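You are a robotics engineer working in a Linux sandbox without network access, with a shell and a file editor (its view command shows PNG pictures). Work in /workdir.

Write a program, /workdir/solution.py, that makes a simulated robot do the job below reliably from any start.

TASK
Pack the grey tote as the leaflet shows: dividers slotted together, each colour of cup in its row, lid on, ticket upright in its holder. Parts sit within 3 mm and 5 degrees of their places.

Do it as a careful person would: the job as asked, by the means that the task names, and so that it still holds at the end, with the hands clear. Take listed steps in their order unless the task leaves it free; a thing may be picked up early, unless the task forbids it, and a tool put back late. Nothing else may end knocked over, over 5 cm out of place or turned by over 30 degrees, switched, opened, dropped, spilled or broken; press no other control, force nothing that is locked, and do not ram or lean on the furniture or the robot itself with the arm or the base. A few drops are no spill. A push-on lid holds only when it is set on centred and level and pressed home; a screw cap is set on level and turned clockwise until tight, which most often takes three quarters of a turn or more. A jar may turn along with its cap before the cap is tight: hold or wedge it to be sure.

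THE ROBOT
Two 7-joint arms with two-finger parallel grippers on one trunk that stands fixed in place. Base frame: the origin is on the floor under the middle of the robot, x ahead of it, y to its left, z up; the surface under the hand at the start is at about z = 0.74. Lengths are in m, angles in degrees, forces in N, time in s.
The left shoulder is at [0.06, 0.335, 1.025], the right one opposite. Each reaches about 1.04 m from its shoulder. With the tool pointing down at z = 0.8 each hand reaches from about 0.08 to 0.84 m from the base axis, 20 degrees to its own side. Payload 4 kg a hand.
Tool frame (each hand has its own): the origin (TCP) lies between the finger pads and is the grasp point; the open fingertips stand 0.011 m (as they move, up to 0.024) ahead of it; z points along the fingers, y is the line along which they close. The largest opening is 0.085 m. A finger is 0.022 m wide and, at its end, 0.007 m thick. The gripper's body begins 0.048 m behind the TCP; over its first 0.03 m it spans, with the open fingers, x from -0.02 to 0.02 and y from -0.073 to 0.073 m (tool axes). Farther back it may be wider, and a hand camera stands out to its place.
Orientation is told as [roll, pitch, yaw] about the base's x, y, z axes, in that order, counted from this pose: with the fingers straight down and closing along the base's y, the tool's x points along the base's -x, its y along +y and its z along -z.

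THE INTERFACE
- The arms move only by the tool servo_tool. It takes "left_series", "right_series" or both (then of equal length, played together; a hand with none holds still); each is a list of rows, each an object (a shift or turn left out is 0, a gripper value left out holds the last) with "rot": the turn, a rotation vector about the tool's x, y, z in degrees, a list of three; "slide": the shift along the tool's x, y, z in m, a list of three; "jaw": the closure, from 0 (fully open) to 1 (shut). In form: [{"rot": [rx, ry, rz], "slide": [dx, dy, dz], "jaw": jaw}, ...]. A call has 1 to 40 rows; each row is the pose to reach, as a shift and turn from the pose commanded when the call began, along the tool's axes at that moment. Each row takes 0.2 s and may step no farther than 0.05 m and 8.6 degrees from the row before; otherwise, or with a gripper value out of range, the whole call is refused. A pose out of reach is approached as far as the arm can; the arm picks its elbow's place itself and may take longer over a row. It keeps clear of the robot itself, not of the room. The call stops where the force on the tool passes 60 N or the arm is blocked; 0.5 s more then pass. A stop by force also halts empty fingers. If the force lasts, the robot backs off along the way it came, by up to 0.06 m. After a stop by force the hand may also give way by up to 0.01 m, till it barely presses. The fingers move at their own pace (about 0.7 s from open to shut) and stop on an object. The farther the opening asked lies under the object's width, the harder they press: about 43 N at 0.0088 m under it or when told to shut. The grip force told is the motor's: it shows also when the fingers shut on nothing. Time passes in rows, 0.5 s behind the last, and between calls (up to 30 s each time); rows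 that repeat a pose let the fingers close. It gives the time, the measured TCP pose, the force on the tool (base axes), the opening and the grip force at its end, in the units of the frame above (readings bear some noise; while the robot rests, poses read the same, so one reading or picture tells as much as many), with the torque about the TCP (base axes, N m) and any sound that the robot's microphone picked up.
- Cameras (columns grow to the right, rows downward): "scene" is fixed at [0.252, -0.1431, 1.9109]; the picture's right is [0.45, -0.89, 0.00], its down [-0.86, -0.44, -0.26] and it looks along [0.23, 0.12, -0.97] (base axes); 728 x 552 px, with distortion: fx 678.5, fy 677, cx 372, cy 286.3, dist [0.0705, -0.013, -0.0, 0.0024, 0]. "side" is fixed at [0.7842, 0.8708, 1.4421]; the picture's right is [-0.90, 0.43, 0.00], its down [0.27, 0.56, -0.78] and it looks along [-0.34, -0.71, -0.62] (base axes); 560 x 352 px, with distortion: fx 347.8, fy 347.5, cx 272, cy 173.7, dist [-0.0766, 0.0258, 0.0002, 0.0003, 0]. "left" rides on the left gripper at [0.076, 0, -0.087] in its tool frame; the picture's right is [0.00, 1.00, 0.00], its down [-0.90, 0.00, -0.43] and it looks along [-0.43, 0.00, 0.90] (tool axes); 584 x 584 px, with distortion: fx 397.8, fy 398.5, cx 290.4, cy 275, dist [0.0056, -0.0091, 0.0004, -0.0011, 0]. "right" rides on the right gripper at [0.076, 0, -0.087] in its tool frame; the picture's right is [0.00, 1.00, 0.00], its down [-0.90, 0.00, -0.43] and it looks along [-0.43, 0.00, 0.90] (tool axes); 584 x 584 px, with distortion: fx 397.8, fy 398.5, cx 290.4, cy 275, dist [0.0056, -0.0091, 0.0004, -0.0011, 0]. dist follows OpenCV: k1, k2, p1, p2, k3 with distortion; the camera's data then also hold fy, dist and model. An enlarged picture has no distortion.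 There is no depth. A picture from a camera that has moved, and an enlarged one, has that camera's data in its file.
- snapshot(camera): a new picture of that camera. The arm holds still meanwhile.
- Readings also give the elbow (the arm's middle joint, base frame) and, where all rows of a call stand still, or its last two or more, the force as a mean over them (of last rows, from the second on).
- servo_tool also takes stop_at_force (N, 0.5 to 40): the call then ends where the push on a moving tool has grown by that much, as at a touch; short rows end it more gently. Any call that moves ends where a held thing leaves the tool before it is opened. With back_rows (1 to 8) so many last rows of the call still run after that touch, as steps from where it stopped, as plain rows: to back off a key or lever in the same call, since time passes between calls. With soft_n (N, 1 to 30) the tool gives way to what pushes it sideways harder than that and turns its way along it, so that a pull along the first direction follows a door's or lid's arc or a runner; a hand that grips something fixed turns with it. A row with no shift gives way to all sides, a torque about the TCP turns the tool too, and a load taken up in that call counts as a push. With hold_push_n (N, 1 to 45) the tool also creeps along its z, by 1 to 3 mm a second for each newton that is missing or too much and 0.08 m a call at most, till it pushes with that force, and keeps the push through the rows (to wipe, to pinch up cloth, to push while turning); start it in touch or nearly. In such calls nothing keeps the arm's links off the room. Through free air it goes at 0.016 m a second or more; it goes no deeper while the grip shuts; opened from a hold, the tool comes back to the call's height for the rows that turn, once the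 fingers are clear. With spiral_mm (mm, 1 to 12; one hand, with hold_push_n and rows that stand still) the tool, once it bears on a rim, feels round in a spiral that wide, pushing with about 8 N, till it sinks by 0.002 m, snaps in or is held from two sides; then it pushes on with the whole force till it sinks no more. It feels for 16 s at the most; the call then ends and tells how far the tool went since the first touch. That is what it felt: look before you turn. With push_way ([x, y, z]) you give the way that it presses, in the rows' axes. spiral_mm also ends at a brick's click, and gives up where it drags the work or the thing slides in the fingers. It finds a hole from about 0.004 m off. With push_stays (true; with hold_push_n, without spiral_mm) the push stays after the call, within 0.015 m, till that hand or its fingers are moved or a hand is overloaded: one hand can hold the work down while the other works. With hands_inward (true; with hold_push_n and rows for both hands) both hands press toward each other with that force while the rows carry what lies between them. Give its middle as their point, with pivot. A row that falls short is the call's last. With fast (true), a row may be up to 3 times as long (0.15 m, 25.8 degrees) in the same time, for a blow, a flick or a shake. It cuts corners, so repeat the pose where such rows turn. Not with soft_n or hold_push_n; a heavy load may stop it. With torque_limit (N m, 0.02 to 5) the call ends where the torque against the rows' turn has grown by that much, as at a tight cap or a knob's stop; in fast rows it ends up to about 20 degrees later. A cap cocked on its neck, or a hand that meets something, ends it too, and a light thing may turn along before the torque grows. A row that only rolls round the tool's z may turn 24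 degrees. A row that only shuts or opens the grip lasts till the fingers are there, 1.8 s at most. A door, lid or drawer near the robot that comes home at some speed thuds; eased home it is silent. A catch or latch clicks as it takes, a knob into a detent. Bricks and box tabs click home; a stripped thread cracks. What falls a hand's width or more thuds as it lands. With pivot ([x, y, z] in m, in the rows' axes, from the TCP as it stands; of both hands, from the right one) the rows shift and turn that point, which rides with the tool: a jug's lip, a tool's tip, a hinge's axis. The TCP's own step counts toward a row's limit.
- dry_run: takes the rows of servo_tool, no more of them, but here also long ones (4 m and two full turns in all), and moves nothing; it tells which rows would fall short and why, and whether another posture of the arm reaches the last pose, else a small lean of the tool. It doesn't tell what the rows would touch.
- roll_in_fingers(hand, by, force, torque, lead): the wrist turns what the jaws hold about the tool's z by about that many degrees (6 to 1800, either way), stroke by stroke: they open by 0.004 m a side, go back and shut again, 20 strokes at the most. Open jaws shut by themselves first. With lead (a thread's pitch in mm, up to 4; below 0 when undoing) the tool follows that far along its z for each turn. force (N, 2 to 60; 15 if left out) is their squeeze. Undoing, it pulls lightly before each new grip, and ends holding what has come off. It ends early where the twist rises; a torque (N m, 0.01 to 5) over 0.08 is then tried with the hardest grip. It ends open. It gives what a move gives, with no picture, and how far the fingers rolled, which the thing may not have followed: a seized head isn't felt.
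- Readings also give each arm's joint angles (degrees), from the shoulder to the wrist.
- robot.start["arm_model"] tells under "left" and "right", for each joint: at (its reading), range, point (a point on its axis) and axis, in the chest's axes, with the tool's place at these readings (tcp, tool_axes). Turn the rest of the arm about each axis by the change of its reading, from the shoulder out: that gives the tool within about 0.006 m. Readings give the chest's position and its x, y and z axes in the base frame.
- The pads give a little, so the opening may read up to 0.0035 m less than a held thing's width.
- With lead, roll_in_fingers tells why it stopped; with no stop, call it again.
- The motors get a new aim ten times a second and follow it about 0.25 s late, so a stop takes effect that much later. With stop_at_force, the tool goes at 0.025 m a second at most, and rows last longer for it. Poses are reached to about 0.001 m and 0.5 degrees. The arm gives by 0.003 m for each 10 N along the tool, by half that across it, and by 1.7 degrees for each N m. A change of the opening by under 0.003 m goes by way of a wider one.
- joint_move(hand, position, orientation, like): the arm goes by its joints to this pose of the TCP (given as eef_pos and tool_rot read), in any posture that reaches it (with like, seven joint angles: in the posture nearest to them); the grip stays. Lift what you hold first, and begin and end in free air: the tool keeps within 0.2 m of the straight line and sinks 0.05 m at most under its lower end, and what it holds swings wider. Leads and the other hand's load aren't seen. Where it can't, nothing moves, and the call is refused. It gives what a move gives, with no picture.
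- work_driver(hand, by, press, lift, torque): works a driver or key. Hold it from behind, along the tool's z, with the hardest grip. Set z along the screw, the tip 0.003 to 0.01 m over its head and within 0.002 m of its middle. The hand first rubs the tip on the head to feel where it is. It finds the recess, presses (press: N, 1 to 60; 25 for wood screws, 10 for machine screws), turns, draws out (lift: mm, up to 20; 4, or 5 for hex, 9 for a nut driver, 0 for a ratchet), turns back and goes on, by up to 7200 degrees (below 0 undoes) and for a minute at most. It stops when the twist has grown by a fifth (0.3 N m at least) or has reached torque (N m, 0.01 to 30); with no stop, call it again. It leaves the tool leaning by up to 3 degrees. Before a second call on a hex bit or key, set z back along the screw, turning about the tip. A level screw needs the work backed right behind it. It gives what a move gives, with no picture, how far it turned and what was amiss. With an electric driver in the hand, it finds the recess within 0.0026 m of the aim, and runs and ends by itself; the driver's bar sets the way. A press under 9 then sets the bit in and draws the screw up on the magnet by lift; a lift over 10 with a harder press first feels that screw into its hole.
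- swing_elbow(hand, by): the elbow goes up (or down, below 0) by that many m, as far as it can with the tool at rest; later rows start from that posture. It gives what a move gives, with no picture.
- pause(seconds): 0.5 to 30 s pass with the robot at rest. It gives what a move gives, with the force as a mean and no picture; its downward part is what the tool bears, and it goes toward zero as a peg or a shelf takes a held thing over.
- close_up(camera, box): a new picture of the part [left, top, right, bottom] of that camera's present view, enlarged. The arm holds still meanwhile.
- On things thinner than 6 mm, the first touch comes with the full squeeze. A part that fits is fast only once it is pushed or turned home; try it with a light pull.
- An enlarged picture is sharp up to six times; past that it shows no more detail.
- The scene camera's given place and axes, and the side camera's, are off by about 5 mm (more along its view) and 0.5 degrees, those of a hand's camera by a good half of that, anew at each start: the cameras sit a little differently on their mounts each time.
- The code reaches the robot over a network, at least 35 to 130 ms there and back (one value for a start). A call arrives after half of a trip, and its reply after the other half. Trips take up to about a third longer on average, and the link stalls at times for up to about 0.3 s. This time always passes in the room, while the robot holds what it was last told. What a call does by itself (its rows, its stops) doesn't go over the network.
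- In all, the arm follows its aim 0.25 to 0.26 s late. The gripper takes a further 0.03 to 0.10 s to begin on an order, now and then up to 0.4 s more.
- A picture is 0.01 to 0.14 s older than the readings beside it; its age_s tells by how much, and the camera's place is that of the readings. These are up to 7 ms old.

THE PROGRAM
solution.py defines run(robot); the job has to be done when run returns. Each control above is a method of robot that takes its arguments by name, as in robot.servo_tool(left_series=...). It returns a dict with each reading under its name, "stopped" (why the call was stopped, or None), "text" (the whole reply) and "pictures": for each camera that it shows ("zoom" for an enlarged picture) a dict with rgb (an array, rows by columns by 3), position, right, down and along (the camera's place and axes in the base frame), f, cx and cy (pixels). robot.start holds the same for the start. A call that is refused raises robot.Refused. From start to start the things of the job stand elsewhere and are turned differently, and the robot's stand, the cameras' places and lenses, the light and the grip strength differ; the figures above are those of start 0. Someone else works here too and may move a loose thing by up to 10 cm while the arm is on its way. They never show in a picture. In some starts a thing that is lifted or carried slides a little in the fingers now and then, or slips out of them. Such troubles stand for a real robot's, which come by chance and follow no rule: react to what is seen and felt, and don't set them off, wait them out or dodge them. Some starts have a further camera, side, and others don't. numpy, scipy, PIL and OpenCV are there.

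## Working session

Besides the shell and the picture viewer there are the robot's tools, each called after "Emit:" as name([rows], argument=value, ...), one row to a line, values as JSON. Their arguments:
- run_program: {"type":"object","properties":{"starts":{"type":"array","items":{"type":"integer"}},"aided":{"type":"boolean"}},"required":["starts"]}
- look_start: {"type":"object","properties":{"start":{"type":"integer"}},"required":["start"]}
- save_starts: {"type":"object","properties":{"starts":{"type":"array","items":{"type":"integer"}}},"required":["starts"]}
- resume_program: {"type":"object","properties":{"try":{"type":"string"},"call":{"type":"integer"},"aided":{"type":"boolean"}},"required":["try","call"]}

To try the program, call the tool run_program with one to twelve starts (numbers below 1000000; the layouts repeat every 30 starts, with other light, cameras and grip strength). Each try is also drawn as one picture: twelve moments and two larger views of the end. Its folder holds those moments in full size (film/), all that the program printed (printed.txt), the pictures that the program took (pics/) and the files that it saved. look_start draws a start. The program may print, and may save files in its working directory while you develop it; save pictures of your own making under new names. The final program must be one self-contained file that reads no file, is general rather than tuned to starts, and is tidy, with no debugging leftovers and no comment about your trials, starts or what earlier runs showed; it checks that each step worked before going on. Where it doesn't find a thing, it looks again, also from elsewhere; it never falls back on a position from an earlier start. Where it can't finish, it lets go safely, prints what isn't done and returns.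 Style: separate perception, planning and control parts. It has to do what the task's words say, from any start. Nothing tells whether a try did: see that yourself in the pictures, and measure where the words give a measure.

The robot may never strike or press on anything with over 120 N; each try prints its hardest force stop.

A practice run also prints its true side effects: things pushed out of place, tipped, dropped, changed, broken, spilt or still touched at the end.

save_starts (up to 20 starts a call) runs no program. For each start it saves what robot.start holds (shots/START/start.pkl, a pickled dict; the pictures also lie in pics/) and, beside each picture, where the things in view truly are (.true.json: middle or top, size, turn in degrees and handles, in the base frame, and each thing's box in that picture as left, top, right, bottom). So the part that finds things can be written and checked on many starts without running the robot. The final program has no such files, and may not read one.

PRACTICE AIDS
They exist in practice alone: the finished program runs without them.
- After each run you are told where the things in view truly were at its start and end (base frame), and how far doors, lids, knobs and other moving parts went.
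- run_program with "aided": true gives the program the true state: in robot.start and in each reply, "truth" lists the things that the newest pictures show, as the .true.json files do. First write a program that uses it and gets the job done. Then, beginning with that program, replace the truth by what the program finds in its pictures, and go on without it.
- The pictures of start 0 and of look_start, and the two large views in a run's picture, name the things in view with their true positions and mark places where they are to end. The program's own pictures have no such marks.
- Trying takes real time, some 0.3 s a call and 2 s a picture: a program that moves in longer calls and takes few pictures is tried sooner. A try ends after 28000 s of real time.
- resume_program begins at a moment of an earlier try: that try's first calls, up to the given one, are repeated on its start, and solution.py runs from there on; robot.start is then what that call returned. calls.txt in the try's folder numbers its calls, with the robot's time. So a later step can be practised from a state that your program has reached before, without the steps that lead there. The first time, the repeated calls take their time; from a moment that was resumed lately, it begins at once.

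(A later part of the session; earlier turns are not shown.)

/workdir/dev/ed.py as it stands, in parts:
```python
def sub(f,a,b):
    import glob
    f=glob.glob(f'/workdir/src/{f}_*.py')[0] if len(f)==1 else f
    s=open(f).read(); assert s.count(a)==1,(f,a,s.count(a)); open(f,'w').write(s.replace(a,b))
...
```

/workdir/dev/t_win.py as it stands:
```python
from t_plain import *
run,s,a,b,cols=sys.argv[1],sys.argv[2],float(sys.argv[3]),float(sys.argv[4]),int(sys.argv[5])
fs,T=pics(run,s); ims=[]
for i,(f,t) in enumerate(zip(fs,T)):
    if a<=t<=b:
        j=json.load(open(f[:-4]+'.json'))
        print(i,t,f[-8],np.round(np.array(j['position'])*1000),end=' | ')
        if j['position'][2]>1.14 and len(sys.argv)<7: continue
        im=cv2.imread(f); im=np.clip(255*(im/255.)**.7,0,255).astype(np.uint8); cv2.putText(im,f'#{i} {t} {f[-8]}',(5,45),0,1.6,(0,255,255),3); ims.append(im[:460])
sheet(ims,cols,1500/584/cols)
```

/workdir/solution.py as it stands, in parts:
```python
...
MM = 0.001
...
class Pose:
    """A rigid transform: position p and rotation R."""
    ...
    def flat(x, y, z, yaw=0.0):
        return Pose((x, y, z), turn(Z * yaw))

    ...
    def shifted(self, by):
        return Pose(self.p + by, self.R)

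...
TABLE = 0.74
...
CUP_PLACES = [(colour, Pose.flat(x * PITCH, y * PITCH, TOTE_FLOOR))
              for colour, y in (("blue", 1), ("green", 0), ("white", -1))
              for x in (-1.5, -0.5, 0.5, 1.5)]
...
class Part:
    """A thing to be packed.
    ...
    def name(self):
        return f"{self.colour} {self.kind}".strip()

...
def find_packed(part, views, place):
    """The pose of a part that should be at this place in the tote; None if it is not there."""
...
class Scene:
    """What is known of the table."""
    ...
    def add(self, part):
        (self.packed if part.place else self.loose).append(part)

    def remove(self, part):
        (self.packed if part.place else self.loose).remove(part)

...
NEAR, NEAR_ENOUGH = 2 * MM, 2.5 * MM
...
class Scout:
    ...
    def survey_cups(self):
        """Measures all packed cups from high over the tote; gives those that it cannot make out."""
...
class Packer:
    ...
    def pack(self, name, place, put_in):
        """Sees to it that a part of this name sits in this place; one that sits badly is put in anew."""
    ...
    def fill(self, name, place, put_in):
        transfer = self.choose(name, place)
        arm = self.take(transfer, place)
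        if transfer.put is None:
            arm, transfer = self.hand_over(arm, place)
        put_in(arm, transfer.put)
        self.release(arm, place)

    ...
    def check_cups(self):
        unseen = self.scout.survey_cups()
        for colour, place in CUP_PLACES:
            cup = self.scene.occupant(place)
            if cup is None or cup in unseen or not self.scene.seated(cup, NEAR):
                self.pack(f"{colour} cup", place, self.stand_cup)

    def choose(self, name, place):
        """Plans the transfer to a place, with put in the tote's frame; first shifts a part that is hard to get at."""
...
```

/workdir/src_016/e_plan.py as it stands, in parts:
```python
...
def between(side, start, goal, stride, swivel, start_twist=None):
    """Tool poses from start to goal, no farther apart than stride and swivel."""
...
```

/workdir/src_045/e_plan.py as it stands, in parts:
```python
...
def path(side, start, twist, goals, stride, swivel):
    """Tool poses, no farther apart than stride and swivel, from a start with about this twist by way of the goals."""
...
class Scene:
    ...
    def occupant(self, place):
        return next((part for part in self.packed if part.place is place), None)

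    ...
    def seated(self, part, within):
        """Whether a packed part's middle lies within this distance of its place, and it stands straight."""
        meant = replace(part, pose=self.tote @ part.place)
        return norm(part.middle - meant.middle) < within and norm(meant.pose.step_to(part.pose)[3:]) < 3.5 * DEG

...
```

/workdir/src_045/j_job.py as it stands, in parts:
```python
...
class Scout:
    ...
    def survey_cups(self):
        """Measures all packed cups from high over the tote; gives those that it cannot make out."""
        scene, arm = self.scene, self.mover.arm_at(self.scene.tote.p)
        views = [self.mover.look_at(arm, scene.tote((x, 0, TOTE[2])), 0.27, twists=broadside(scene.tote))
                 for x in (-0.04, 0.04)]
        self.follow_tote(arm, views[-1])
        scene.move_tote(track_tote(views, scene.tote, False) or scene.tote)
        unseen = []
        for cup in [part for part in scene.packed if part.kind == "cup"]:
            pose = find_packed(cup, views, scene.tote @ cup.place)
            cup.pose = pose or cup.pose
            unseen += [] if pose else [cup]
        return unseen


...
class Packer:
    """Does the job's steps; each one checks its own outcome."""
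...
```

```bash
cd /workdir; python3 - <<'E'
import sys; sys.path.insert(0,'dev')
from ed import *
between('j','    def check_cups(self):','    def choose(self','''    def check_cups(self):
        """A survey is more exact than the look at a single cup, so it has the last word on where they sit."""
        for within in (NEAR, NEAR, NEAR_ENOUGH):
            unseen, settled = self.scout.survey_cups(), True
            for colour, place in CUP_PLACES:
                cup, task = self.scene.occupant(place), (f"{colour} cup", place, self.stand_cup)
                if cup is not None and cup not in unseen:
                    if self.scene.seated(cup, within):
                        continue
                    self.fill(*task)
                self.pack(*task)
                settled = settled and self.scene.occupant(place) is cup
            if settled:
                return

''')
E
grep -n "def occupant" -A4 src/e_plan.py; grep -n "class Part" -B2 -A12 src/*.py; grep -n "def add\|def remove" -A5 src/e_plan.py; dev/build.sh; python3 dev/lint.py; awk 'length>120' solution.py | wc -l
```

```text
235:    def occupant(self, place):
236-        return next((part for part in self.packed if part.place is place), None)
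237-
238-    def within_tote(self, part):
239-        return (np.abs(self.tote.local(part.middle)[:2]) < TOTE[:2] / 2 + 0.01).all()
src/a_head.py-174-
src/a_head.py-175-@dataclass(eq=False)
src/a_head.py:176:class Part:
src/a_head.py-177-    """A thing to be packed.
src/a_head.py-178-
src/a_head.py-179-    place is where it belongs in the tote, once it has been put there; stray
src/a_head.py-180-    marks a divider or ticket that has come down somewhere out of its stand.
src/a_head.py-181-    """
src/a_head.py-182-    kind: str
src/a_head.py-183-    pose: Pose
src/a_head.py-184-    colour: str = ""
src/a_head.py-185-    place: Pose = None
src/a_head.py-186-    stray: bool = False
src/a_head.py-187-
src/a_head.py-188-    @property
241:    def add(self, part):
242-        (self.packed if part.place else self.loose).append(part)
243-
244:    def remove(self, part):
245-        (self.packed if part.place else self.loose).remove(part)
246-
247-    def seated(self, part, within):
248-        """Whether a packed part's middle lies within this distance of its place, and it stands straight."""
249-        meant = replace(part, pose=self.tote @ part.place)
2607 solution.py
unused: ['__matmul__', 'run', '__call__']
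cup_rim_edges {'view', 'pose'}
attrs never read: set() []
0
```

```bash
cd /workdir; python3 - <<'E'
import sys; sys.path.insert(0,'dev')
from ed import *
between('j','    def check_cups(self):','    def choose(self','''    def check_cups(self):
        """A survey is more exact than the look at a single cup, so it has the last word on where they sit."""
        for within in (NEAR, NEAR, NEAR_ENOUGH):
            seen, surveyed = self.scout.survey_cups(), list(self.scene.packed)
            for colour, place in CUP_PLACES:
                cup = self.scene.occupant(place)
                astray = cup in seen and not self.scene.seated(cup, within)
                if astray:
                    self.fill(f"{colour} cup", place, self.stand_cup)
                if astray or cup not in seen:
                    self.pack(f"{colour} cup", place, self.stand_cup)
            if self.scene.packed == surveyed:
                return

''')
sub('j','gives those that it cannot make out."""','gives those that it can make out."""')
sub('j','''        unseen = []
        for cup in [part for part in scene.packed if part.kind == "cup"]:
            pose = find_packed(cup, views, scene.tote @ cup.place)
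            cup.pose = pose or cup.pose
            unseen += [] if pose else [cup]
        return unseen
''','''        seen = []
        for cup in [part for part in scene.packed if part.kind == "cup"]:
            if pose := find_packed(cup, views, scene.tote @ cup.place):
                cup.pose = pose
                seen.append(cup)
        return seen
''')
E
dev/build.sh; python3 dev/lint.py; awk 'length>120' solution.py | wc -l; diff src_045/j_job.py src/j_job.py
cd dev; python3 - <<'E'
from t import *
# logic test of check_cups with a stubbed scout
class R: pass
def trial(offsets,unseen=(),missing=(),after=0.5):
    p=Packer.__new__(Packer); p.scene=sc=Scene(); sc.tote=Pose.flat(.6,0,TABLE,.3); log=[]
    for i,(c,pl) in enumerate(CUP_PLACES):
        if i not in missing: sc.add(Part('cup',(sc.tote@pl).shifted(X*offsets.get(i,0)*MM),c,pl))
    idx=lambda pl:[q for _,q in CUP_PLACES].index(pl) if False else next(i for i,(_,q) in enumerate(CUP_PLACES) if q is pl)
    p.scout=R(); p.scout.survey_cups=lambda:(log.append('survey'),[c for c in sc.packed if idx(c.place) not in unseen])[1]
    p.scout.inspect=lambda part:log.append(f'look{idx(part.place)}')
    def fill(name,pl,f):
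        log.append(f'fill{idx(pl)}'); o=sc.occupant(pl)
        if o: sc.remove(o)
        sc.add(Part('cup',(sc.tote@pl).shifted(X*after*MM),name.split()[0],pl))
    p.fill=fill; p.check_cups(); print(log)
trial({}); trial({9:2.4}); trial({},unseen=[3]); trial({},missing=[5]); trial({9:2.4},after=2.2)
E
cd ..; rm -rf src_046; cp -r src src_046
```

```text
2606 solution.py
unused: ['__call__', 'run', '__matmul__']
cup_rim_edges {'pose', 'view'}
attrs never read: set() []
0
211c211
<         """Measures all packed cups from high over the tote; gives those that it cannot make out."""
---
>         """Measures all packed cups from high over the tote; gives those that it can make out."""
217c217
<         unseen = []
---
>         seen = []
219,222c219,222
<             pose = find_packed(cup, views, scene.tote @ cup.place)
<             cup.pose = pose or cup.pose
<             unseen += [] if pose else [cup]
<         return unseen
---
>             if pose := find_packed(cup, views, scene.tote @ cup.place):
>                 cup.pose = pose
>                 seen.append(cup)
>         return seen
294,298c294,305
<         unseen = self.scout.survey_cups()
<         for colour, place in CUP_PLACES:
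<             cup = self.scene.occupant(place)
<             if cup is None or cup in unseen or not self.scene.seated(cup, NEAR):
<                 self.pack(f"{colour} cup", place, self.stand_cup)
---
>         """A survey is more exact than the look at a single cup, so it has the last word on where they sit."""
>         for within in (NEAR, NEAR, NEAR_ENOUGH):
>             seen, surveyed = self.scout.survey_cups(), list(self.scene.packed)
>             for colour, place in CUP_PLACES:
>                 cup = self.scene.occupant(place)
>                 astray = cup in seen and not self.scene.seated(cup, within)
>                 if astray:
>                     self.fill(f"{colour} cup", place, self.stand_cup)
>                 if astray or cup not in seen:
>                     self.pack(f"{colour} cup", place, self.stand_cup)
>             if self.scene.packed == surveyed:
>                 return
['survey']
['survey', 'fill9', 'look9', 'survey']
['survey', 'look3']
['survey', 'fill5', 'look5', 'survey']
['survey', 'fill9', 'look9', 'fill9', 'look9', 'fill9', 'look9', 'survey', 'fill9', 'look9', 'fill9', 'look9', 'fill9', 'look9', 'survey']
```

Emit:
run_program(starts=[396,397,398,399,400,401,402,403,404,405,406,407])

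```text
start 396: the program ran to its end; ended at 1075 s after 659 calls; force stops 0; side effects: none; picture: runs/046_start396/film.png
truly, at the start (base frame, m): grey tote middle [0.687, -0.044, 0.769], turned 79.0 degrees; long divider middle [0.568, 0.267, 0.766], turned -91.0 degrees; long divider middle [0.595, 0.266, 0.766], turned -91.0 degrees; short divider middle [0.489, 0.306, 0.766], turned -91.0 degrees; short divider middle [0.516, 0.305, 0.766], turned -91.0 degrees; short divider middle [0.542, 0.267, 0.766], turned -91.0 degrees; white tasting cup middle [0.688, -0.294, 0.771], turned 31.0 degrees; white tasting cup middle [0.847, -0.589, 0.763], turned 78.0 degrees; white tasting cup middle [0.946, -0.404, 0.763], turned 86.0 degrees; white tasting cup middle [0.554, -0.39, 0.771], turned 160.0 degrees; green tasting cup middle [0.523, -0.113, 0.763], turned -54.0 degrees; green tasting cup middle [0.698, -0.589, 0.763], turned -62.0 degrees; green tasting cup middle [0.566, -0.475, 0.771], turned -142.0 degrees; green tasting cup middle [0.87, -0.44, 0.763], turned -99.0 degrees; blue tasting cup middle [0.507, -0.221, 0.763], turned 65.0 degrees; blue tasting cup middle [0.47, -0.494, 0.763], turned -85.0 degrees
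truly, at the end (base frame, m): grey tote middle [0.688, -0.043, 0.769], turned 79.0 degrees; long divider middle [0.657, -0.037, 0.762], turned -101.0 degrees; long divider middle [0.714, -0.048, 0.762], turned -101.0 degrees; short divider middle [0.685, -0.042, 0.762], turned 169.0 degrees; short divider middle [0.674, -0.1, 0.762], turned -11.0 degrees; short divider middle [0.697, 0.014, 0.762], turned -11.0 degrees; white tasting cup middle [0.748, -0.025, 0.767], turned 108.0 degrees; white tasting cup middle [0.759, 0.033, 0.767], turned -116.0 degrees; white tasting cup middle [0.726, -0.14, 0.767], turned 173.0 degrees; green tasting cup middle [0.691, -0.015, 0.767], turned 18.0 degrees; green tasting cup middle [0.668, -0.128, 0.767], turned -110.0 degrees; green tasting cup middle [0.702, 0.042, 0.767], turned 92.0 degrees; blue tasting cup middle [0.612, -0.117, 0.767], turned 122.0 degrees; blue tasting cup middle [0.623, -0.059, 0.767], turned -52.0 degrees; blue tasting cup middle [0.633, -0.003, 0.767], turned -63.0 degrees; tote lid middle [0.686, -0.042, 0.807], turned -101.0 degrees
The tote is packed.

start 397: the program ran to its end; ended at 1031 s after 626 calls; force stops 0; side effects: none; picture: runs/046_start397/film.png
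truly, at the start (base frame, m): grey tote middle [0.52, 0.07, 0.769], turned -90.0 degrees; long divider middle [0.423, 0.412, 0.766], turned -87.0 degrees; long divider middle [0.45, 0.413, 0.766], turned -87.0 degrees; short divider middle [0.342, 0.446, 0.766], turned -87.0 degrees; short divider middle [0.368, 0.447, 0.766], turned -87.0 degrees; short divider middle [0.397, 0.411, 0.766], turned -87.0 degrees; white tasting cup middle [0.368, -0.027, 0.763], turned 5.0 degrees; white tasting cup middle [0.497, -0.337, 0.771], turned 44.0 degrees; white tasting cup middle [0.595, -0.17, 0.771], turned 38.0 degrees; white tasting cup middle [0.679, -0.398, 0.763], turned 11.0 degrees; green tasting cup middle [0.477, -0.1, 0.763], turned -161.0 degrees; green tasting cup middle [0.653, -0.01, 0.763], turned 179.0 degrees; green tasting cup middle [0.587, -0.289, 0.771], turned 60.0 degrees; green tasting cup middle [0.771, -0.187, 0.763], turned -119.0 degrees; blue tasting cup middle [0.307, -0.229, 0.761], turned 84.0 degrees; blue tasting cup middle [0.501, -0.43, 0.763], turned 112.0 degrees
truly, at the end (base frame, m): grey tote middle [0.516, 0.075, 0.769], turned -90.0 degrees; long divider middle [0.549, 0.075, 0.762], turned 90.0 degrees; long divider middle [0.491, 0.075, 0.762], turned 90.0 degrees; short divider middle [0.52, 0.075, 0.762], turned -180.0 degrees; short divider middle [0.519, 0.133, 0.762], turned -180.0 degrees; short divider middle [0.519, 0.017, 0.762], turned -180.0 degrees; white tasting cup middle [0.462, 0.046, 0.767], turned -18.0 degrees; white tasting cup middle [0.461, 0.104, 0.767], turned 44.0 degrees; white tasting cup middle [0.461, -0.012, 0.767], turned -165.0 degrees; white tasting cup middle [0.46, 0.163, 0.767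], turned -144.0 degrees; green tasting cup middle [0.519, 0.163, 0.767], turned -138.0 degrees; green tasting cup middle [0.519, 0.047, 0.767], turned -91.0 degrees; green tasting cup middle [0.519, 0.104, 0.767], turned -143.0 degrees; green tasting cup middle [0.52, -0.013, 0.767], turned 90.0 degrees; blue tasting cup middle [0.578, -0.012, 0.767], turned -19.0 degrees; blue tasting cup middle [0.577, 0.104, 0.767], turned -90.0 degrees
The tote is packed.

start 398: the program ran to its end; ended at 1174 s after 692 calls; force stops 0; side effects: none; picture: runs/046_start398/film.png
truly, at the start (base frame, m): grey tote middle [0.531, 0.003, 0.769], turned -146.0 degrees; long divider middle [0.424, 0.315, 0.766], turned -87.0 degrees; long divider middle [0.451, 0.317, 0.766], turned -87.0 degrees; short divider middle [0.343, 0.348, 0.766], turned -87.0 degrees; short divider middle [0.369, 0.35, 0.766], turned -87.0 degrees; short divider middle [0.398, 0.314, 0.766], turned -87.0 degrees; white tasting cup middle [0.554, -0.185, 0.771], turned 146.0 degrees; white tasting cup middle [0.75, -0.288, 0.763], turned 88.0 degrees; white tasting cup middle [0.34, -0.003, 0.763], turned 96.0 degrees; white tasting cup middle [0.502, -0.358, 0.771], turned -86.0 degrees; green tasting cup middle [0.35, -0.218, 0.771], turned 24.0 degrees; green tasting cup middle [0.568, -0.317, 0.771], turned 16.0 degrees; green tasting cup middle [0.746, -0.379, 0.763], turned 110.0 degrees; green tasting cup middle [0.466, -0.228, 0.771], turned -99.0 degrees; blue tasting cup middle [0.359, -0.397, 0.771], turned -57.0 degrees; blue tasting cup middle [0.306, -0.298, 0.761], turned 74.0 degrees
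truly, at the end (base frame, m): grey tote middle [0.532, 0.002, 0.769], turned -146.0 degrees; long divider middle [0.55, -0.025, 0.762], turned 34.0 degrees; long divider middle [0.518, 0.023, 0.762], turned 34.0 degrees; short divider middle [0.534, -0.001, 0.762], turned -56.0 degrees; short divider middle [0.582, 0.032, 0.762], turned -56.0 degrees; short divider middle [0.486, -0.033, 0.762], turned -56.0 degrees; white tasting cup middle [0.574, 0.096, 0.767], turned -112.0 degrees; white tasting cup middle [0.478, 0.031, 0.767], turned -148.0 degrees; white tasting cup middle [0.429, -0.002, 0.767], turned 154.0 degrees; white tasting cup middle [0.525, 0.063, 0.767], turned -52.0 degrees; green tasting cup middle [0.462, -0.049, 0.767], turned 35.0 degrees; green tasting cup middle [0.559, 0.016, 0.767], turned 141.0 degrees; green tasting cup middle [0.606, 0.049, 0.767], turned -147.0 degrees; green tasting cup middle [0.51, -0.018, 0.767], turned 2.0 degrees; blue tasting cup middle [0.592, -0.033, 0.767], turned 69.0 degrees; blue tasting cup middle [0.495, -0.098, 0.767], turned 50.0 degrees
a blue cup: the blue cup is no longer where it was
the lid: the lid slipped in the fingers
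The tote is packed.

start 399: the program ran to its end; ended at 1024 s after 669 calls; force stops 0; side effects: none; picture: runs/046_start399/film.png
truly, at the start (base frame, m): grey tote middle [0.631, 0.148, 0.769], turned 170.0 degrees; long divider middle [0.531, 0.464, 0.766], turned -93.0 degrees; long divider middle [0.558, 0.462, 0.766], turned -93.0 degrees; short divider middle [0.454, 0.505, 0.766], turned -93.0 degrees; short divider middle [0.48, 0.504, 0.766], turned -93.0 degrees; short divider middle [0.505, 0.465, 0.766], turned -93.0 degrees; white tasting cup middle [0.719, -0.111, 0.771], turned 74.0 degrees; white tasting cup middle [0.69, -0.379, 0.763], turned -25.0 degrees; white tasting cup middle [0.451, 0.146, 0.763], turned 90.0 degrees; white tasting cup middle [0.9, -0.236, 0.763], turned 76.0 degrees; green tasting cup middle [0.584, -0.005, 0.761], turned -1.0 degrees; green tasting cup middle [0.628, -0.112, 0.771], turned -2.0 degrees; green tasting cup middle [0.709, -0.278, 0.771], turned 105.0 degrees; green tasting cup middle [0.824, -0.177, 0.763], turned 12.0 degrees; blue tasting cup middle [0.472, -0.315, 0.771], turned 152.0 degrees; blue tasting cup middle [0.436, 0.031, 0.763], turned 66.0 degrees
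truly, at the end (base frame, m): grey tote middle [0.635, 0.148, 0.769], turned 170.0 degrees; long divider middle [0.63, 0.116, 0.762], turned 170.0 degrees; long divider middle [0.64, 0.174, 0.762], turned 170.0 degrees; short divider middle [0.635, 0.146, 0.762], turned 80.0 degrees; short divider middle [0.693, 0.135, 0.762], turned 80.0 degrees; short divider middle [0.577, 0.155, 0.762], turned 80.0 degrees; white tasting cup middle [0.674, 0.198, 0.767], turned 155.0 degrees; white tasting cup middle [0.731, 0.189, 0.767], turned 81.0 degrees; white tasting cup middle [0.559, 0.217, 0.767], turned -159.0 degrees; green tasting cup middle [0.549, 0.161, 0.767], turned -30.0 degrees; green tasting cup middle [0.721, 0.13, 0.767], turned 32.0 degrees; green tasting cup middle [0.663, 0.141, 0.767], turned -143.0 degrees; green tasting cup middle [0.607, 0.149, 0.767], turned -2.0 degrees; blue tasting cup middle [0.539, 0.104, 0.767], turned -173.0 degrees; blue tasting cup middle [0.711, 0.074, 0.767], turned 124.0 degrees; blue tasting cup middle [0.596, 0.093, 0.767], turned -55.0 degrees
The tote is packed.

start 400: the program ran to its end; ended at 945 s after 629 calls; force stops 0; side effects: none; picture: runs/046_start400/film.png
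truly, at the start (base frame, m): grey tote middle [0.494, -0.051, 0.769], turned 78.0 degrees; long divider middle [0.469, 0.265, 0.766], turned -86.0 degrees; long divider middle [0.496, 0.267, 0.766], turned -86.0 degrees; short divider middle [0.387, 0.297, 0.766], turned -86.0 degrees; short divider middle [0.414, 0.299, 0.766], turned -86.0 degrees; short divider middle [0.443, 0.263, 0.766], turned -86.0 degrees; white tasting cup middle [0.433, -0.307, 0.771], turned -13.0 degrees; white tasting cup middle [0.779, -0.405, 0.761], turned -89.0 degrees; white tasting cup middle [0.7, -0.326, 0.771], turned 103.0 degrees; white tasting cup middle [0.589, -0.409, 0.771], turned 110.0 degrees; green tasting cup middle [0.686, -0.244, 0.771], turned -131.0 degrees; green tasting cup middle [0.526, -0.291, 0.771], turned 162.0 degrees; green tasting cup middle [0.768, -0.529, 0.763], turned 111.0 degrees; green tasting cup middle [0.653, -0.053, 0.763], turned 173.0 degrees; blue tasting cup middle [0.44, -0.469, 0.771], turned -90.0 degrees; blue tasting cup middle [0.369, -0.329, 0.763], turned 91.0 degrees
truly, at the end (base frame, m): grey tote middle [0.496, -0.051, 0.769], turned 78.0 degrees; long divider middle [0.465, -0.044, 0.762], turned -102.0 degrees; long divider middle [0.522, -0.056, 0.762], turned -102.0 degrees; short divider middle [0.494, -0.05, 0.762], turned -12.0 degrees; short divider middle [0.481, -0.107, 0.762], turned -12.0 degrees; short divider middle [0.506, 0.007, 0.762], turned -12.0 degrees; white tasting cup middle [0.556, -0.034, 0.767], turned 177.0 degrees; white tasting cup middle [0.568, 0.022, 0.767], turned -49.0 degrees; white tasting cup middle [0.532, -0.147, 0.767], turned 117.0 degrees; white tasting cup middle [0.544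, -0.09, 0.767], turned 144.0 degrees; green tasting cup middle [0.475, -0.134, 0.767], turned -9.0 degrees; green tasting cup middle [0.487, -0.079, 0.767], turned -143.0 degrees; green tasting cup middle [0.511, 0.035, 0.767], turned 166.0 degrees; green tasting cup middle [0.499, -0.021, 0.767], turned -155.0 degrees; blue tasting cup middle [0.43, -0.066, 0.767], turned -147.0 degrees; blue tasting cup middle [0.455, 0.047, 0.767], turned 2.0 degrees
The tote is packed.

start 401: the program ran to its end; ended at 1151 s after 670 calls; force stops 0; side effects: none; picture: runs/046_start401/film.png
truly, at the start (base frame, m): grey tote middle [0.706, -0.049, 0.769], turned -178.0 degrees; long divider middle [0.577, 0.325, 0.766], turned -94.0 degrees; long divider middle [0.604, 0.323, 0.766], turned -94.0 degrees; short divider middle [0.501, 0.368, 0.766], turned -94.0 degrees; short divider middle [0.527, 0.366, 0.766], turned -94.0 degrees; short divider middle [0.551, 0.327, 0.766], turned -94.0 degrees; white tasting cup middle [0.532, -0.144, 0.763], turned -119.0 degrees; white tasting cup middle [0.731, -0.585, 0.763], turned 158.0 degrees; white tasting cup middle [0.711, -0.498, 0.771], turned 179.0 degrees; white tasting cup middle [0.973, -0.426, 0.763], turned -126.0 degrees; green tasting cup middle [0.506, -0.329, 0.771], turned 107.0 degrees; green tasting cup middle [0.64, -0.466, 0.771], turned 55.0 degrees; green tasting cup middle [0.744, -0.229, 0.763], turned -176.0 degrees; green tasting cup middle [0.651, -0.336, 0.771], turned -12.0 degrees; blue tasting cup middle [0.553, -0.584, 0.763], turned -71.0 degrees; blue tasting cup middle [0.878, -0.413, 0.761], turned 95.0 degrees
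truly, at the end (base frame, m): grey tote middle [0.655, 0.027, 0.769], turned -178.0 degrees; long divider middle [0.656, -0.005, 0.762], turned -178.0 degrees; long divider middle [0.654, 0.053, 0.762], turned -178.0 degrees; short divider middle [0.655, 0.024, 0.762], turned 92.0 degrees; short divider middle [0.713, 0.025, 0.762], turned -88.0 degrees; short divider middle [0.597, 0.022, 0.762], turned 92.0 degrees; white tasting cup middle [0.74, 0.085, 0.767], turned -3.0 degrees; white tasting cup middle [0.624, 0.081, 0.767], turned -108.0 degrees; white tasting cup middle [0.683, 0.083, 0.767], turned -73.0 degrees; white tasting cup middle [0.565, 0.079, 0.767], turned -101.0 degrees; green tasting cup middle [0.626, 0.023, 0.767], turned -93.0 degrees; green tasting cup middle [0.567, 0.02, 0.767], turned 83.0 degrees; green tasting cup middle [0.742, 0.027, 0.767], turned -88.0 degrees; green tasting cup middle [0.683, 0.025, 0.767], turned 58.0 degrees; blue tasting cup middle [0.686, -0.034, 0.767], turned -20.0 degrees; blue tasting cup middle [0.569, -0.037, 0.767], turned -43.0 degrees
bringing the tote within reach: the fingers met something on their way to the tote
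a blue cup: the blue cup is no longer where it was
The tote is packed.

start 402: the program ran to its end; ended at 1610 s after 883 calls; force stops 0; side effects: tote ticket on the floor; picture: runs/046_start402/film.png
truly, at the start (base frame, m): grey tote middle [0.577, 0.201, 0.769], turned 1.0 degrees; long divider middle [0.479, 0.514, 0.766], turned -94.0 degrees; long divider middle [0.506, 0.512, 0.766], turned -94.0 degrees; short divider middle [0.403, 0.558, 0.766], turned -94.0 degrees; short divider middle [0.429, 0.556, 0.766], turned -94.0 degrees; short divider middle [0.453, 0.516, 0.766], turned -94.0 degrees; white tasting cup middle [0.89, -0.253, 0.763], turned -39.0 degrees; white tasting cup middle [0.441, -0.391, 0.763], turned -26.0 degrees; white tasting cup middle [0.561, 0.012, 0.763], turned -49.0 degrees; white tasting cup middle [0.631, -0.025, 0.761], turned -178.0 degrees; green tasting cup middle [0.723, -0.352, 0.763], turned -62.0 degrees; green tasting cup middle [0.821, -0.162, 0.763], turned 130.0 degrees; green tasting cup middle [0.62, -0.199, 0.771], turned 74.0 degrees; green tasting cup middle [0.698, -0.026, 0.763], turned -93.0 degrees; blue tasting cup middle [0.499, -0.146, 0.771], turned 44.0 degrees; blue tasting cup middle [0.561, -0.297, 0.771], turned -135.0 degrees
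truly, at the end (base frame, m): grey tote middle [0.581, 0.199, 0.769], turned 1.0 degrees; long divider middle [0.581, 0.232, 0.762], turned -179.0 degrees; long divider middle [0.582, 0.174, 0.762], turned -179.0 degrees; short divider middle [0.581, 0.203, 0.762], turned 91.0 degrees; short divider middle [0.523, 0.201, 0.762], turned 91.0 degrees; short divider middle [0.639, 0.203, 0.762], turned 91.0 degrees; white tasting cup middle [0.554, 0.145, 0.767], turned 22.0 degrees; white tasting cup middle [0.495, 0.143, 0.767], turned -25.0 degrees; white tasting cup middle [0.67, 0.147, 0.767], turned -96.0 degrees; green tasting cup middle [0.552, 0.202, 0.767], turned 49.0 degrees; green tasting cup middle [0.67, 0.204, 0.767], turned 93.0 degrees; green tasting cup middle [0.495, 0.201, 0.767], turned -104.0 degrees; green tasting cup middle [0.609, 0.203, 0.767], turned -156.0 degrees; blue tasting cup middle [0.609, 0.262, 0.767], turned -25.0 degrees; blue tasting cup middle [0.551, 0.262, 0.767], turned -164.0 degrees; blue tasting cup middle [0.493, 0.258, 0.767], turned 74.0 degrees
the ticket: the ticket slipped in the fingers
the ticket: the ticket slipped in the fingers
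the ticket: no arm can bring a ticket to its place
the ticket: no arm can bring a ticket to its place
the ticket: no arm can bring a ticket to its place
the ticket: no arm can bring a ticket to its place
the ticket: no arm can bring a ticket to its place
the ticket: no arm can bring a ticket to its place
Not done: the ticket

start 403: the program ran to its end; ended at 1072 s after 660 calls; force stops 0; side effects: none; picture: runs/046_start403/film.png
truly, at the start (base frame, m): grey tote middle [0.701, -0.011, 0.769], turned -72.0 degrees; long divider middle [0.575, 0.3, 0.766], turned -89.0 degrees; long divider middle [0.602, 0.301, 0.766], turned -89.0 degrees; short divider middle [0.495, 0.337, 0.766], turned -89.0 degrees; short divider middle [0.522, 0.337, 0.766], turned -89.0 degrees; short divider middle [0.549, 0.3, 0.766], turned -89.0 degrees; white tasting cup middle [0.465, -0.351, 0.761], turned 93.0 degrees; white tasting cup middle [0.886, -0.38, 0.761], turned 91.0 degrees; white tasting cup middle [0.618, -0.203, 0.763], turned -176.0 degrees; white tasting cup middle [0.826, -0.495, 0.763], turned -14.0 degrees; green tasting cup middle [0.799, -0.205, 0.763], turned -135.0 degrees; green tasting cup middle [0.676, -0.503, 0.763], turned 156.0 degrees; green tasting cup middle [0.516, -0.139, 0.763], turned 47.0 degrees; green tasting cup middle [0.798, -0.304, 0.771], turned -101.0 degrees; blue tasting cup middle [0.65, -0.36, 0.771], turned -12.0 degrees; blue tasting cup middle [0.639, -0.426, 0.771], turned -178.0 degrees
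truly, at the end (base frame, m): grey tote middle [0.708, -0.011, 0.769], turned -71.0 degrees; long divider middle [0.739, -0.001, 0.762], turned -71.0 degrees; long divider middle [0.684, -0.019, 0.762], turned -71.0 degrees; short divider middle [0.712, -0.01, 0.762], turned 19.0 degrees; short divider middle [0.693, 0.045, 0.762], turned 19.0 degrees; short divider middle [0.73, -0.064, 0.762], turned -161.0 degrees; white tasting cup middle [0.666, -0.057, 0.767], turned -146.0 degrees; white tasting cup middle [0.686, -0.112, 0.767], turned -25.0 degrees; white tasting cup middle [0.629, 0.055, 0.767], turned -112.0 degrees; white tasting cup middle [0.646, -0.002, 0.767], turned 130.0 degrees; green tasting cup middle [0.684, 0.072, 0.767], turned -58.0 degrees; green tasting cup middle [0.701, 0.017, 0.767], turned -96.0 degrees; green tasting cup middle [0.72, -0.037, 0.767], turned 110.0 degrees; green tasting cup middle [0.739, -0.092, 0.767], turned -85.0 degrees; blue tasting cup middle [0.757, 0.037, 0.767], turned 79.0 degrees; blue tasting cup middle [0.775, -0.019, 0.767], turned -101.0 degrees
The tote is packed.

start 404: the program ran to its end; ended at 950 s after 609 calls; force stops 0; side effects: none; picture: runs/046_start404/film.png
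truly, at the start (base frame, m): grey tote middle [0.657, -0.055, 0.769], turned -71.0 degrees; long divider middle [0.569, 0.258, 0.766], turned -90.0 degrees; long divider middle [0.595, 0.258, 0.766], turned -90.0 degrees; short divider middle [0.489, 0.296, 0.766], turned -90.0 degrees; short divider middle [0.516, 0.296, 0.766], turned -90.0 degrees; short divider middle [0.542, 0.258, 0.766], turned -90.0 degrees; white tasting cup middle [0.59, -0.327, 0.771], turned 89.0 degrees; white tasting cup middle [0.584, -0.239, 0.763], turned 105.0 degrees; white tasting cup middle [0.678, -0.596, 0.763], turned -173.0 degrees; white tasting cup middle [0.875, -0.481, 0.761], turned -80.0 degrees; green tasting cup middle [0.49, -0.096, 0.763], turned 83.0 degrees; green tasting cup middle [0.757, -0.251, 0.763], turned -14.0 degrees; green tasting cup middle [0.68, -0.3, 0.771], turned 156.0 degrees; green tasting cup middle [0.495, -0.252, 0.763], turned 60.0 degrees; blue tasting cup middle [0.615, -0.482, 0.771], turned -20.0 degrees; blue tasting cup middle [0.604, -0.57, 0.763], turned 81.0 degrees
truly, at the end (base frame, m): grey tote middle [0.659, -0.057, 0.769], turned -72.0 degrees; long divider middle [0.69, -0.047, 0.762], turned -72.0 degrees; long divider middle [0.635, -0.066, 0.762], turned -72.0 degrees; short divider middle [0.663, -0.057, 0.762], turned 18.0 degrees; short divider middle [0.644, -0.002, 0.762], turned 18.0 degrees; short divider middle [0.681, -0.111, 0.762], turned -162.0 degrees; white tasting cup middle [0.581, 0.008, 0.767], turned -95.0 degrees; white tasting cup middle [0.597, -0.048, 0.767], turned -169.0 degrees; white tasting cup middle [0.617, -0.102, 0.767], turned 93.0 degrees; white tasting cup middle [0.635, -0.158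, 0.767], turned -118.0 degrees; green tasting cup middle [0.654, -0.03, 0.767], turned -124.0 degrees; green tasting cup middle [0.69, -0.138, 0.767], turned -18.0 degrees; green tasting cup middle [0.635, 0.028, 0.767], turned -32.0 degrees; green tasting cup middle [0.672, -0.084, 0.767], turned -147.0 degrees; blue tasting cup middle [0.746, -0.122, 0.767], turned 23.0 degrees; blue tasting cup middle [0.708, -0.01, 0.767], turned 77.0 degrees
The tote is packed.

start 405: the program ran to its end; ended at 1046 s after 631 calls; force stops 0; side effects: none; picture: runs/046_start405/film.png
truly, at the start (base frame, m): grey tote middle [0.535, -0.017, 0.769], turned 93.0 degrees; long divider middle [0.476, 0.322, 0.766], turned -90.0 degrees; long divider middle [0.502, 0.322, 0.766], turned -90.0 degrees; short divider middle [0.396, 0.36, 0.766], turned -90.0 degrees; short divider middle [0.423, 0.36, 0.766], turned -90.0 degrees; short divider middle [0.449, 0.322, 0.766], turned -90.0 degrees; white tasting cup middle [0.455, -0.195, 0.763], turned 130.0 degrees; white tasting cup middle [0.592, -0.446, 0.771], turned 12.0 degrees; white tasting cup middle [0.381, -0.102, 0.763], turned 16.0 degrees; white tasting cup middle [0.687, -0.528, 0.761], turned -177.0 degrees; green tasting cup middle [0.494, -0.515, 0.763], turned 40.0 degrees; green tasting cup middle [0.781, -0.361, 0.763], turned -144.0 degrees; green tasting cup middle [0.454, -0.312, 0.771], turned -100.0 degrees; green tasting cup middle [0.673, -0.235, 0.771], turned 84.0 degrees; blue tasting cup middle [0.506, -0.379, 0.771], turned 0.0 degrees; blue tasting cup middle [0.664, -0.352, 0.771], turned 12.0 degrees
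truly, at the end (base frame, m): grey tote middle [0.537, -0.02, 0.769], turned 93.0 degrees; long divider middle [0.505, -0.022, 0.762], turned -87.0 degrees; long divider middle [0.563, -0.019, 0.762], turned -87.0 degrees; short divider middle [0.534, -0.021, 0.762], turned -177.0 degrees; short divider middle [0.537, -0.078, 0.762], turned -177.0 degrees; short divider middle [0.531, 0.038, 0.762], turned -177.0 degrees; white tasting cup middle [0.593, -0.046, 0.767], turned 44.0 degrees; white tasting cup middle [0.596, -0.104, 0.767], turned 39.0 degrees; white tasting cup middle [0.591, 0.011, 0.767], turned 172.0 degrees; white tasting cup middle [0.588, 0.069, 0.767], turned 3.0 degrees; green tasting cup middle [0.538, -0.108, 0.767], turned 156.0 degrees; green tasting cup middle [0.53, 0.067, 0.767], turned -103.0 degrees; green tasting cup middle [0.532, 0.009, 0.767], turned -52.0 degrees; green tasting cup middle [0.535, -0.049, 0.767], turned 109.0 degrees; blue tasting cup middle [0.48, -0.111, 0.767], turned -65.0 degrees; blue tasting cup middle [0.473, 0.006, 0.767], turned 14.0 degrees
a long divider: the long divider slipped in the fingers
The tote is packed.

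start 406: the program ran to its end; ended at 1049 s after 657 calls; force stops 0; side effects: none; picture: runs/046_start406/film.png
truly, at the start (base frame, m): grey tote middle [0.561, 0.095, 0.769], turned -153.0 degrees; long divider middle [0.483, 0.411, 0.766], turned -90.0 degrees; long divider middle [0.51, 0.412, 0.766], turned -90.0 degrees; short divider middle [0.404, 0.449, 0.766], turned -90.0 degrees; short divider middle [0.43, 0.449, 0.766], turned -90.0 degrees; short divider middle [0.457, 0.411, 0.766], turned -90.0 degrees; white tasting cup middle [0.61, -0.102, 0.763], turned 12.0 degrees; white tasting cup middle [0.608, -0.209, 0.771], turned -64.0 degrees; white tasting cup middle [0.418, -0.324, 0.771], turned 85.0 degrees; white tasting cup middle [0.647, -0.327, 0.771], turned -29.0 degrees; green tasting cup middle [0.544, -0.352, 0.771], turned -105.0 degrees; green tasting cup middle [0.781, -0.19, 0.763], turned -44.0 degrees; green tasting cup middle [0.795, -0.332, 0.763], turned -72.0 degrees; green tasting cup middle [0.558, -0.431, 0.763], turned -58.0 degrees; blue tasting cup middle [0.432, -0.436, 0.761], turned 19.0 degrees; blue tasting cup middle [0.511, -0.087, 0.763], turned -12.0 degrees
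truly, at the end (base frame, m): grey tote middle [0.559, 0.096, 0.769], turned -152.0 degrees; long divider middle [0.574, 0.068, 0.762], turned -152.0 degrees; long divider middle [0.547, 0.119, 0.762], turned -152.0 degrees; short divider middle [0.56, 0.093, 0.762], turned 118.0 degrees; short divider middle [0.612, 0.121, 0.762], turned 118.0 degrees; short divider middle [0.509, 0.067, 0.762], turned 118.0 degrees; white tasting cup middle [0.508, 0.131, 0.767], turned 132.0 degrees; white tasting cup middle [0.456, 0.105, 0.767], turned 134.0 degrees; green tasting cup middle [0.534, 0.081, 0.767], turned 13.0 degrees; green tasting cup middle [0.638, 0.134, 0.767], turned -31.0 degrees; green tasting cup middle [0.484, 0.054, 0.767], turned -44.0 degrees; green tasting cup middle [0.585, 0.106, 0.767], turned 60.0 degrees; blue tasting cup middle [0.51, 0.002, 0.767], turned -165.0 degrees; blue tasting cup middle [0.664, 0.083, 0.767], turned 80.0 degrees; blue tasting cup middle [0.561, 0.027, 0.767], turned 145.0 degrees; blue tasting cup middle [0.612, 0.055, 0.767], turned -65.0 degrees
a long divider: the long divider slipped in the fingers
The tote is packed.

start 407: the program ran to its end; ended at 1042 s after 633 calls; force stops 0; side effects: none; picture: runs/046_start407/film.png
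truly, at the start (base frame, m): grey tote middle [0.573, 0.054, 0.769], turned 62.0 degrees; long divider middle [0.492, 0.406, 0.766], turned -89.0 degrees; long divider middle [0.518, 0.407, 0.766], turned -89.0 degrees; short divider middle [0.412, 0.443, 0.766], turned -89.0 degrees; short divider middle [0.438, 0.443, 0.766], turned -89.0 degrees; short divider middle [0.465, 0.406, 0.766], turned -89.0 degrees; white tasting cup middle [0.409, -0.308, 0.771], turned 159.0 degrees; white tasting cup middle [0.587, -0.447, 0.763], turned -24.0 degrees; white tasting cup middle [0.613, -0.238, 0.771], turned 165.0 degrees; white tasting cup middle [0.663, -0.496, 0.763], turned -7.0 degrees; green tasting cup middle [0.356, -0.23, 0.761], turned 88.0 degrees; green tasting cup middle [0.514, -0.323, 0.771], turned -99.0 degrees; green tasting cup middle [0.845, -0.278, 0.763], turned 101.0 degrees; green tasting cup middle [0.598, -0.334, 0.771], turned -24.0 degrees; blue tasting cup middle [0.437, -0.384, 0.771], turned -90.0 degrees; blue tasting cup middle [0.43, -0.474, 0.763], turned 115.0 degrees
truly, at the end (base frame, m): grey tote middle [0.578, 0.044, 0.769], turned 62.0 degrees; long divider middle [0.549, 0.059, 0.762], turned 62.0 degrees; long divider middle [0.601, 0.032, 0.762], turned 62.0 degrees; short divider middle [0.575, 0.045, 0.762], turned 152.0 degrees; short divider middle [0.548, -0.006, 0.762], turned 152.0 degrees; short divider middle [0.603, 0.097, 0.762], turned 152.0 degrees; white tasting cup middle [0.667, 0.095, 0.767], turned 108.0 degrees; white tasting cup middle [0.639, 0.043, 0.767], turned 14.0 degrees; white tasting cup middle [0.612, -0.007, 0.767], turned 33.0 degrees; green tasting cup middle [0.616, 0.122,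 0.767], turned -122.0 degrees; green tasting cup middle [0.533, -0.032, 0.767], turned 11.0 degrees; green tasting cup middle [0.589, 0.07, 0.767], turned 62.0 degrees; green tasting cup middle [0.561, 0.02, 0.767], turned 16.0 degrees; blue tasting cup middle [0.537, 0.1, 0.767], turned -75.0 degrees; blue tasting cup middle [0.482, -0.004, 0.767], turned -160.0 degrees; blue tasting cup middle [0.564, 0.151, 0.767], turned 169.0 degrees
The tote is packed.
```

```bash
cd /workdir/dev; grep snapshot ../runs/046_start402/calls.txt | awk '{printf "%s:%s ", $1,$2}' | cut -d' ' -f84-130; echo; python3 t_win.py 046 401 100 200 6 all; cp ../v/a.png ../v/b.png
```

```text
624:1057.7 629:1069.6 632:1076.2 634:1079.9 648:1102.7 651:1109.6 656:1121.4 659:1128.5 661:1132.5 676:1150.5 679:1157.2 682:1164.4 684:1167.9 687:1174.6 690:1182.0 706:1205.8 709:1212.6 712:1219.8 714:1223.3 718:1232.4 721:1240.2 723:1245.4 726:1251.8 729:1258.8 731:1262.0 734:1268.9 737:1276.5 739:1279.7 741:1283.2 743:1286.1 745:1289.4 749:1298.2 751:1301.9 753:1304.9 755:1307.8 757:1310.8 761:1329.6 763:1333.1 765:1335.3 767:1339.1 772:1347.8 774:1350.8 776:1353.0 778:1356.1 781:1372.5 783:1375.4 785:1377.8

20 114.5 i [ 706.  -53. 1157.] | 21 131.3 l [ 576.  326. 1066.] | 22 135.6 l [581. 389. 964.] | 23 150.1 l [768. -80. 976.] | 24 152.8 l [ 705.  -52. 1158.] | 25 155.3 l [718.  -2. 977.] | 26 178.2 l [650. 195. 983.] | 27 183.3 l [ 603.  324. 1064.] | 28 187.4 l [611. 428. 940.] | 29 199.4 l [759.  56. 953.] | 
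```

View /workdir/v/b.png

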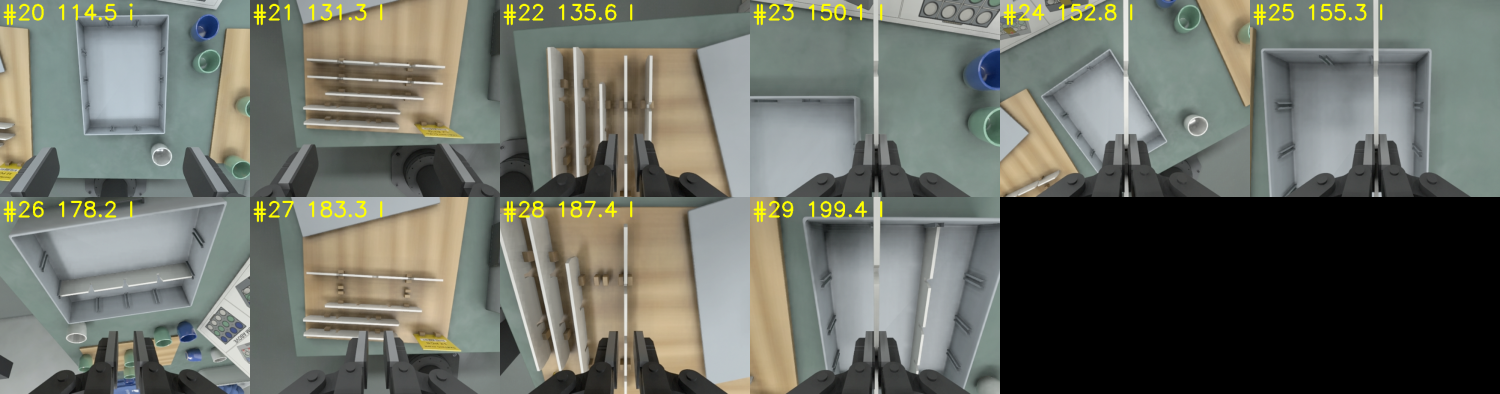

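```bash
cd /workdir/dev; awk '$2>112 && $2<132' ../runs/046_start401/calls.txt; python3 t_win.py 046 402 960 1265 7; cp ../v/a.png ../v/b.png
```

```text
55 114.4 s servo_tool
56 114.5 s snapshot
57 118.7 s servo_tool
58 119.9 s servo_tool
59 121.4 s servo_tool
60 122.7 s servo_tool
61 126.7 s servo_tool
62 127.5 s servo_tool
63 131.2 s servo_tool
64 131.3 s snapshot
75 965.6 i [670. 171. 964.] | 76 973.0 i [669. 170. 951.] | 77 985.2 l [631. -26. 978.] | 78 989.8 l [630.  -8. 964.] | 79 1025.5 l [520. 371. 941.] | 80 1043.9 l [672.  71. 951.] | 81 1053.7 l [672.  71. 940.] | 82 1056.1 l [ 541.  201. 1068.] | 83 1057.7 l [ 623.  204. 1066.] | 84 1069.6 l [ 573.  559. 1019.] | 85 1076.2 l [ 733.  520. 1050.] | 86 1079.9 l [721. 601. 940.] | 87 1102.7 l [ 582.  338. 1062.] | 88 1109.6 l [ 585.  174. 1094.] | 89 1121.4 l [290. 478. 965.] | 90 1128.5 l [477. 405. 987.] | 91 1132.5 l [398. 487. 951.] | 92 1150.5 l [ 393.  411. 1060.] | 93 1157.2 l [ 247.  420. 1022.] | 94 1164.4 l [ 515.  402. 1032.] | 95 1167.9 l [ 394.  413. 1085.] | 96 1174.6 l [ 250.  424. 1048.] | 97 1182.0 l [ 518.  405. 1058.] | 98 1205.8 l [ 394.  412. 1059.] | 99 1212.6 l [ 249.  424. 1023.] | 100 1219.8 l [ 517.  404. 1033.] | 101 1223.3 l [ 582.  204. 1061.] | 102 1232.4 l [ 580.  348. 1021.] | 103 1240.2 l [ 586.   82. 1033.] | 104 1245.4 l [ 481.  517. 1059.] | 105 1251.8 l [ 337.  526. 1022.] | 106 1258.8 l [ 604.  504. 1033.] | 107 1262.0 l [ 431.  555. 1061.] | 
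```

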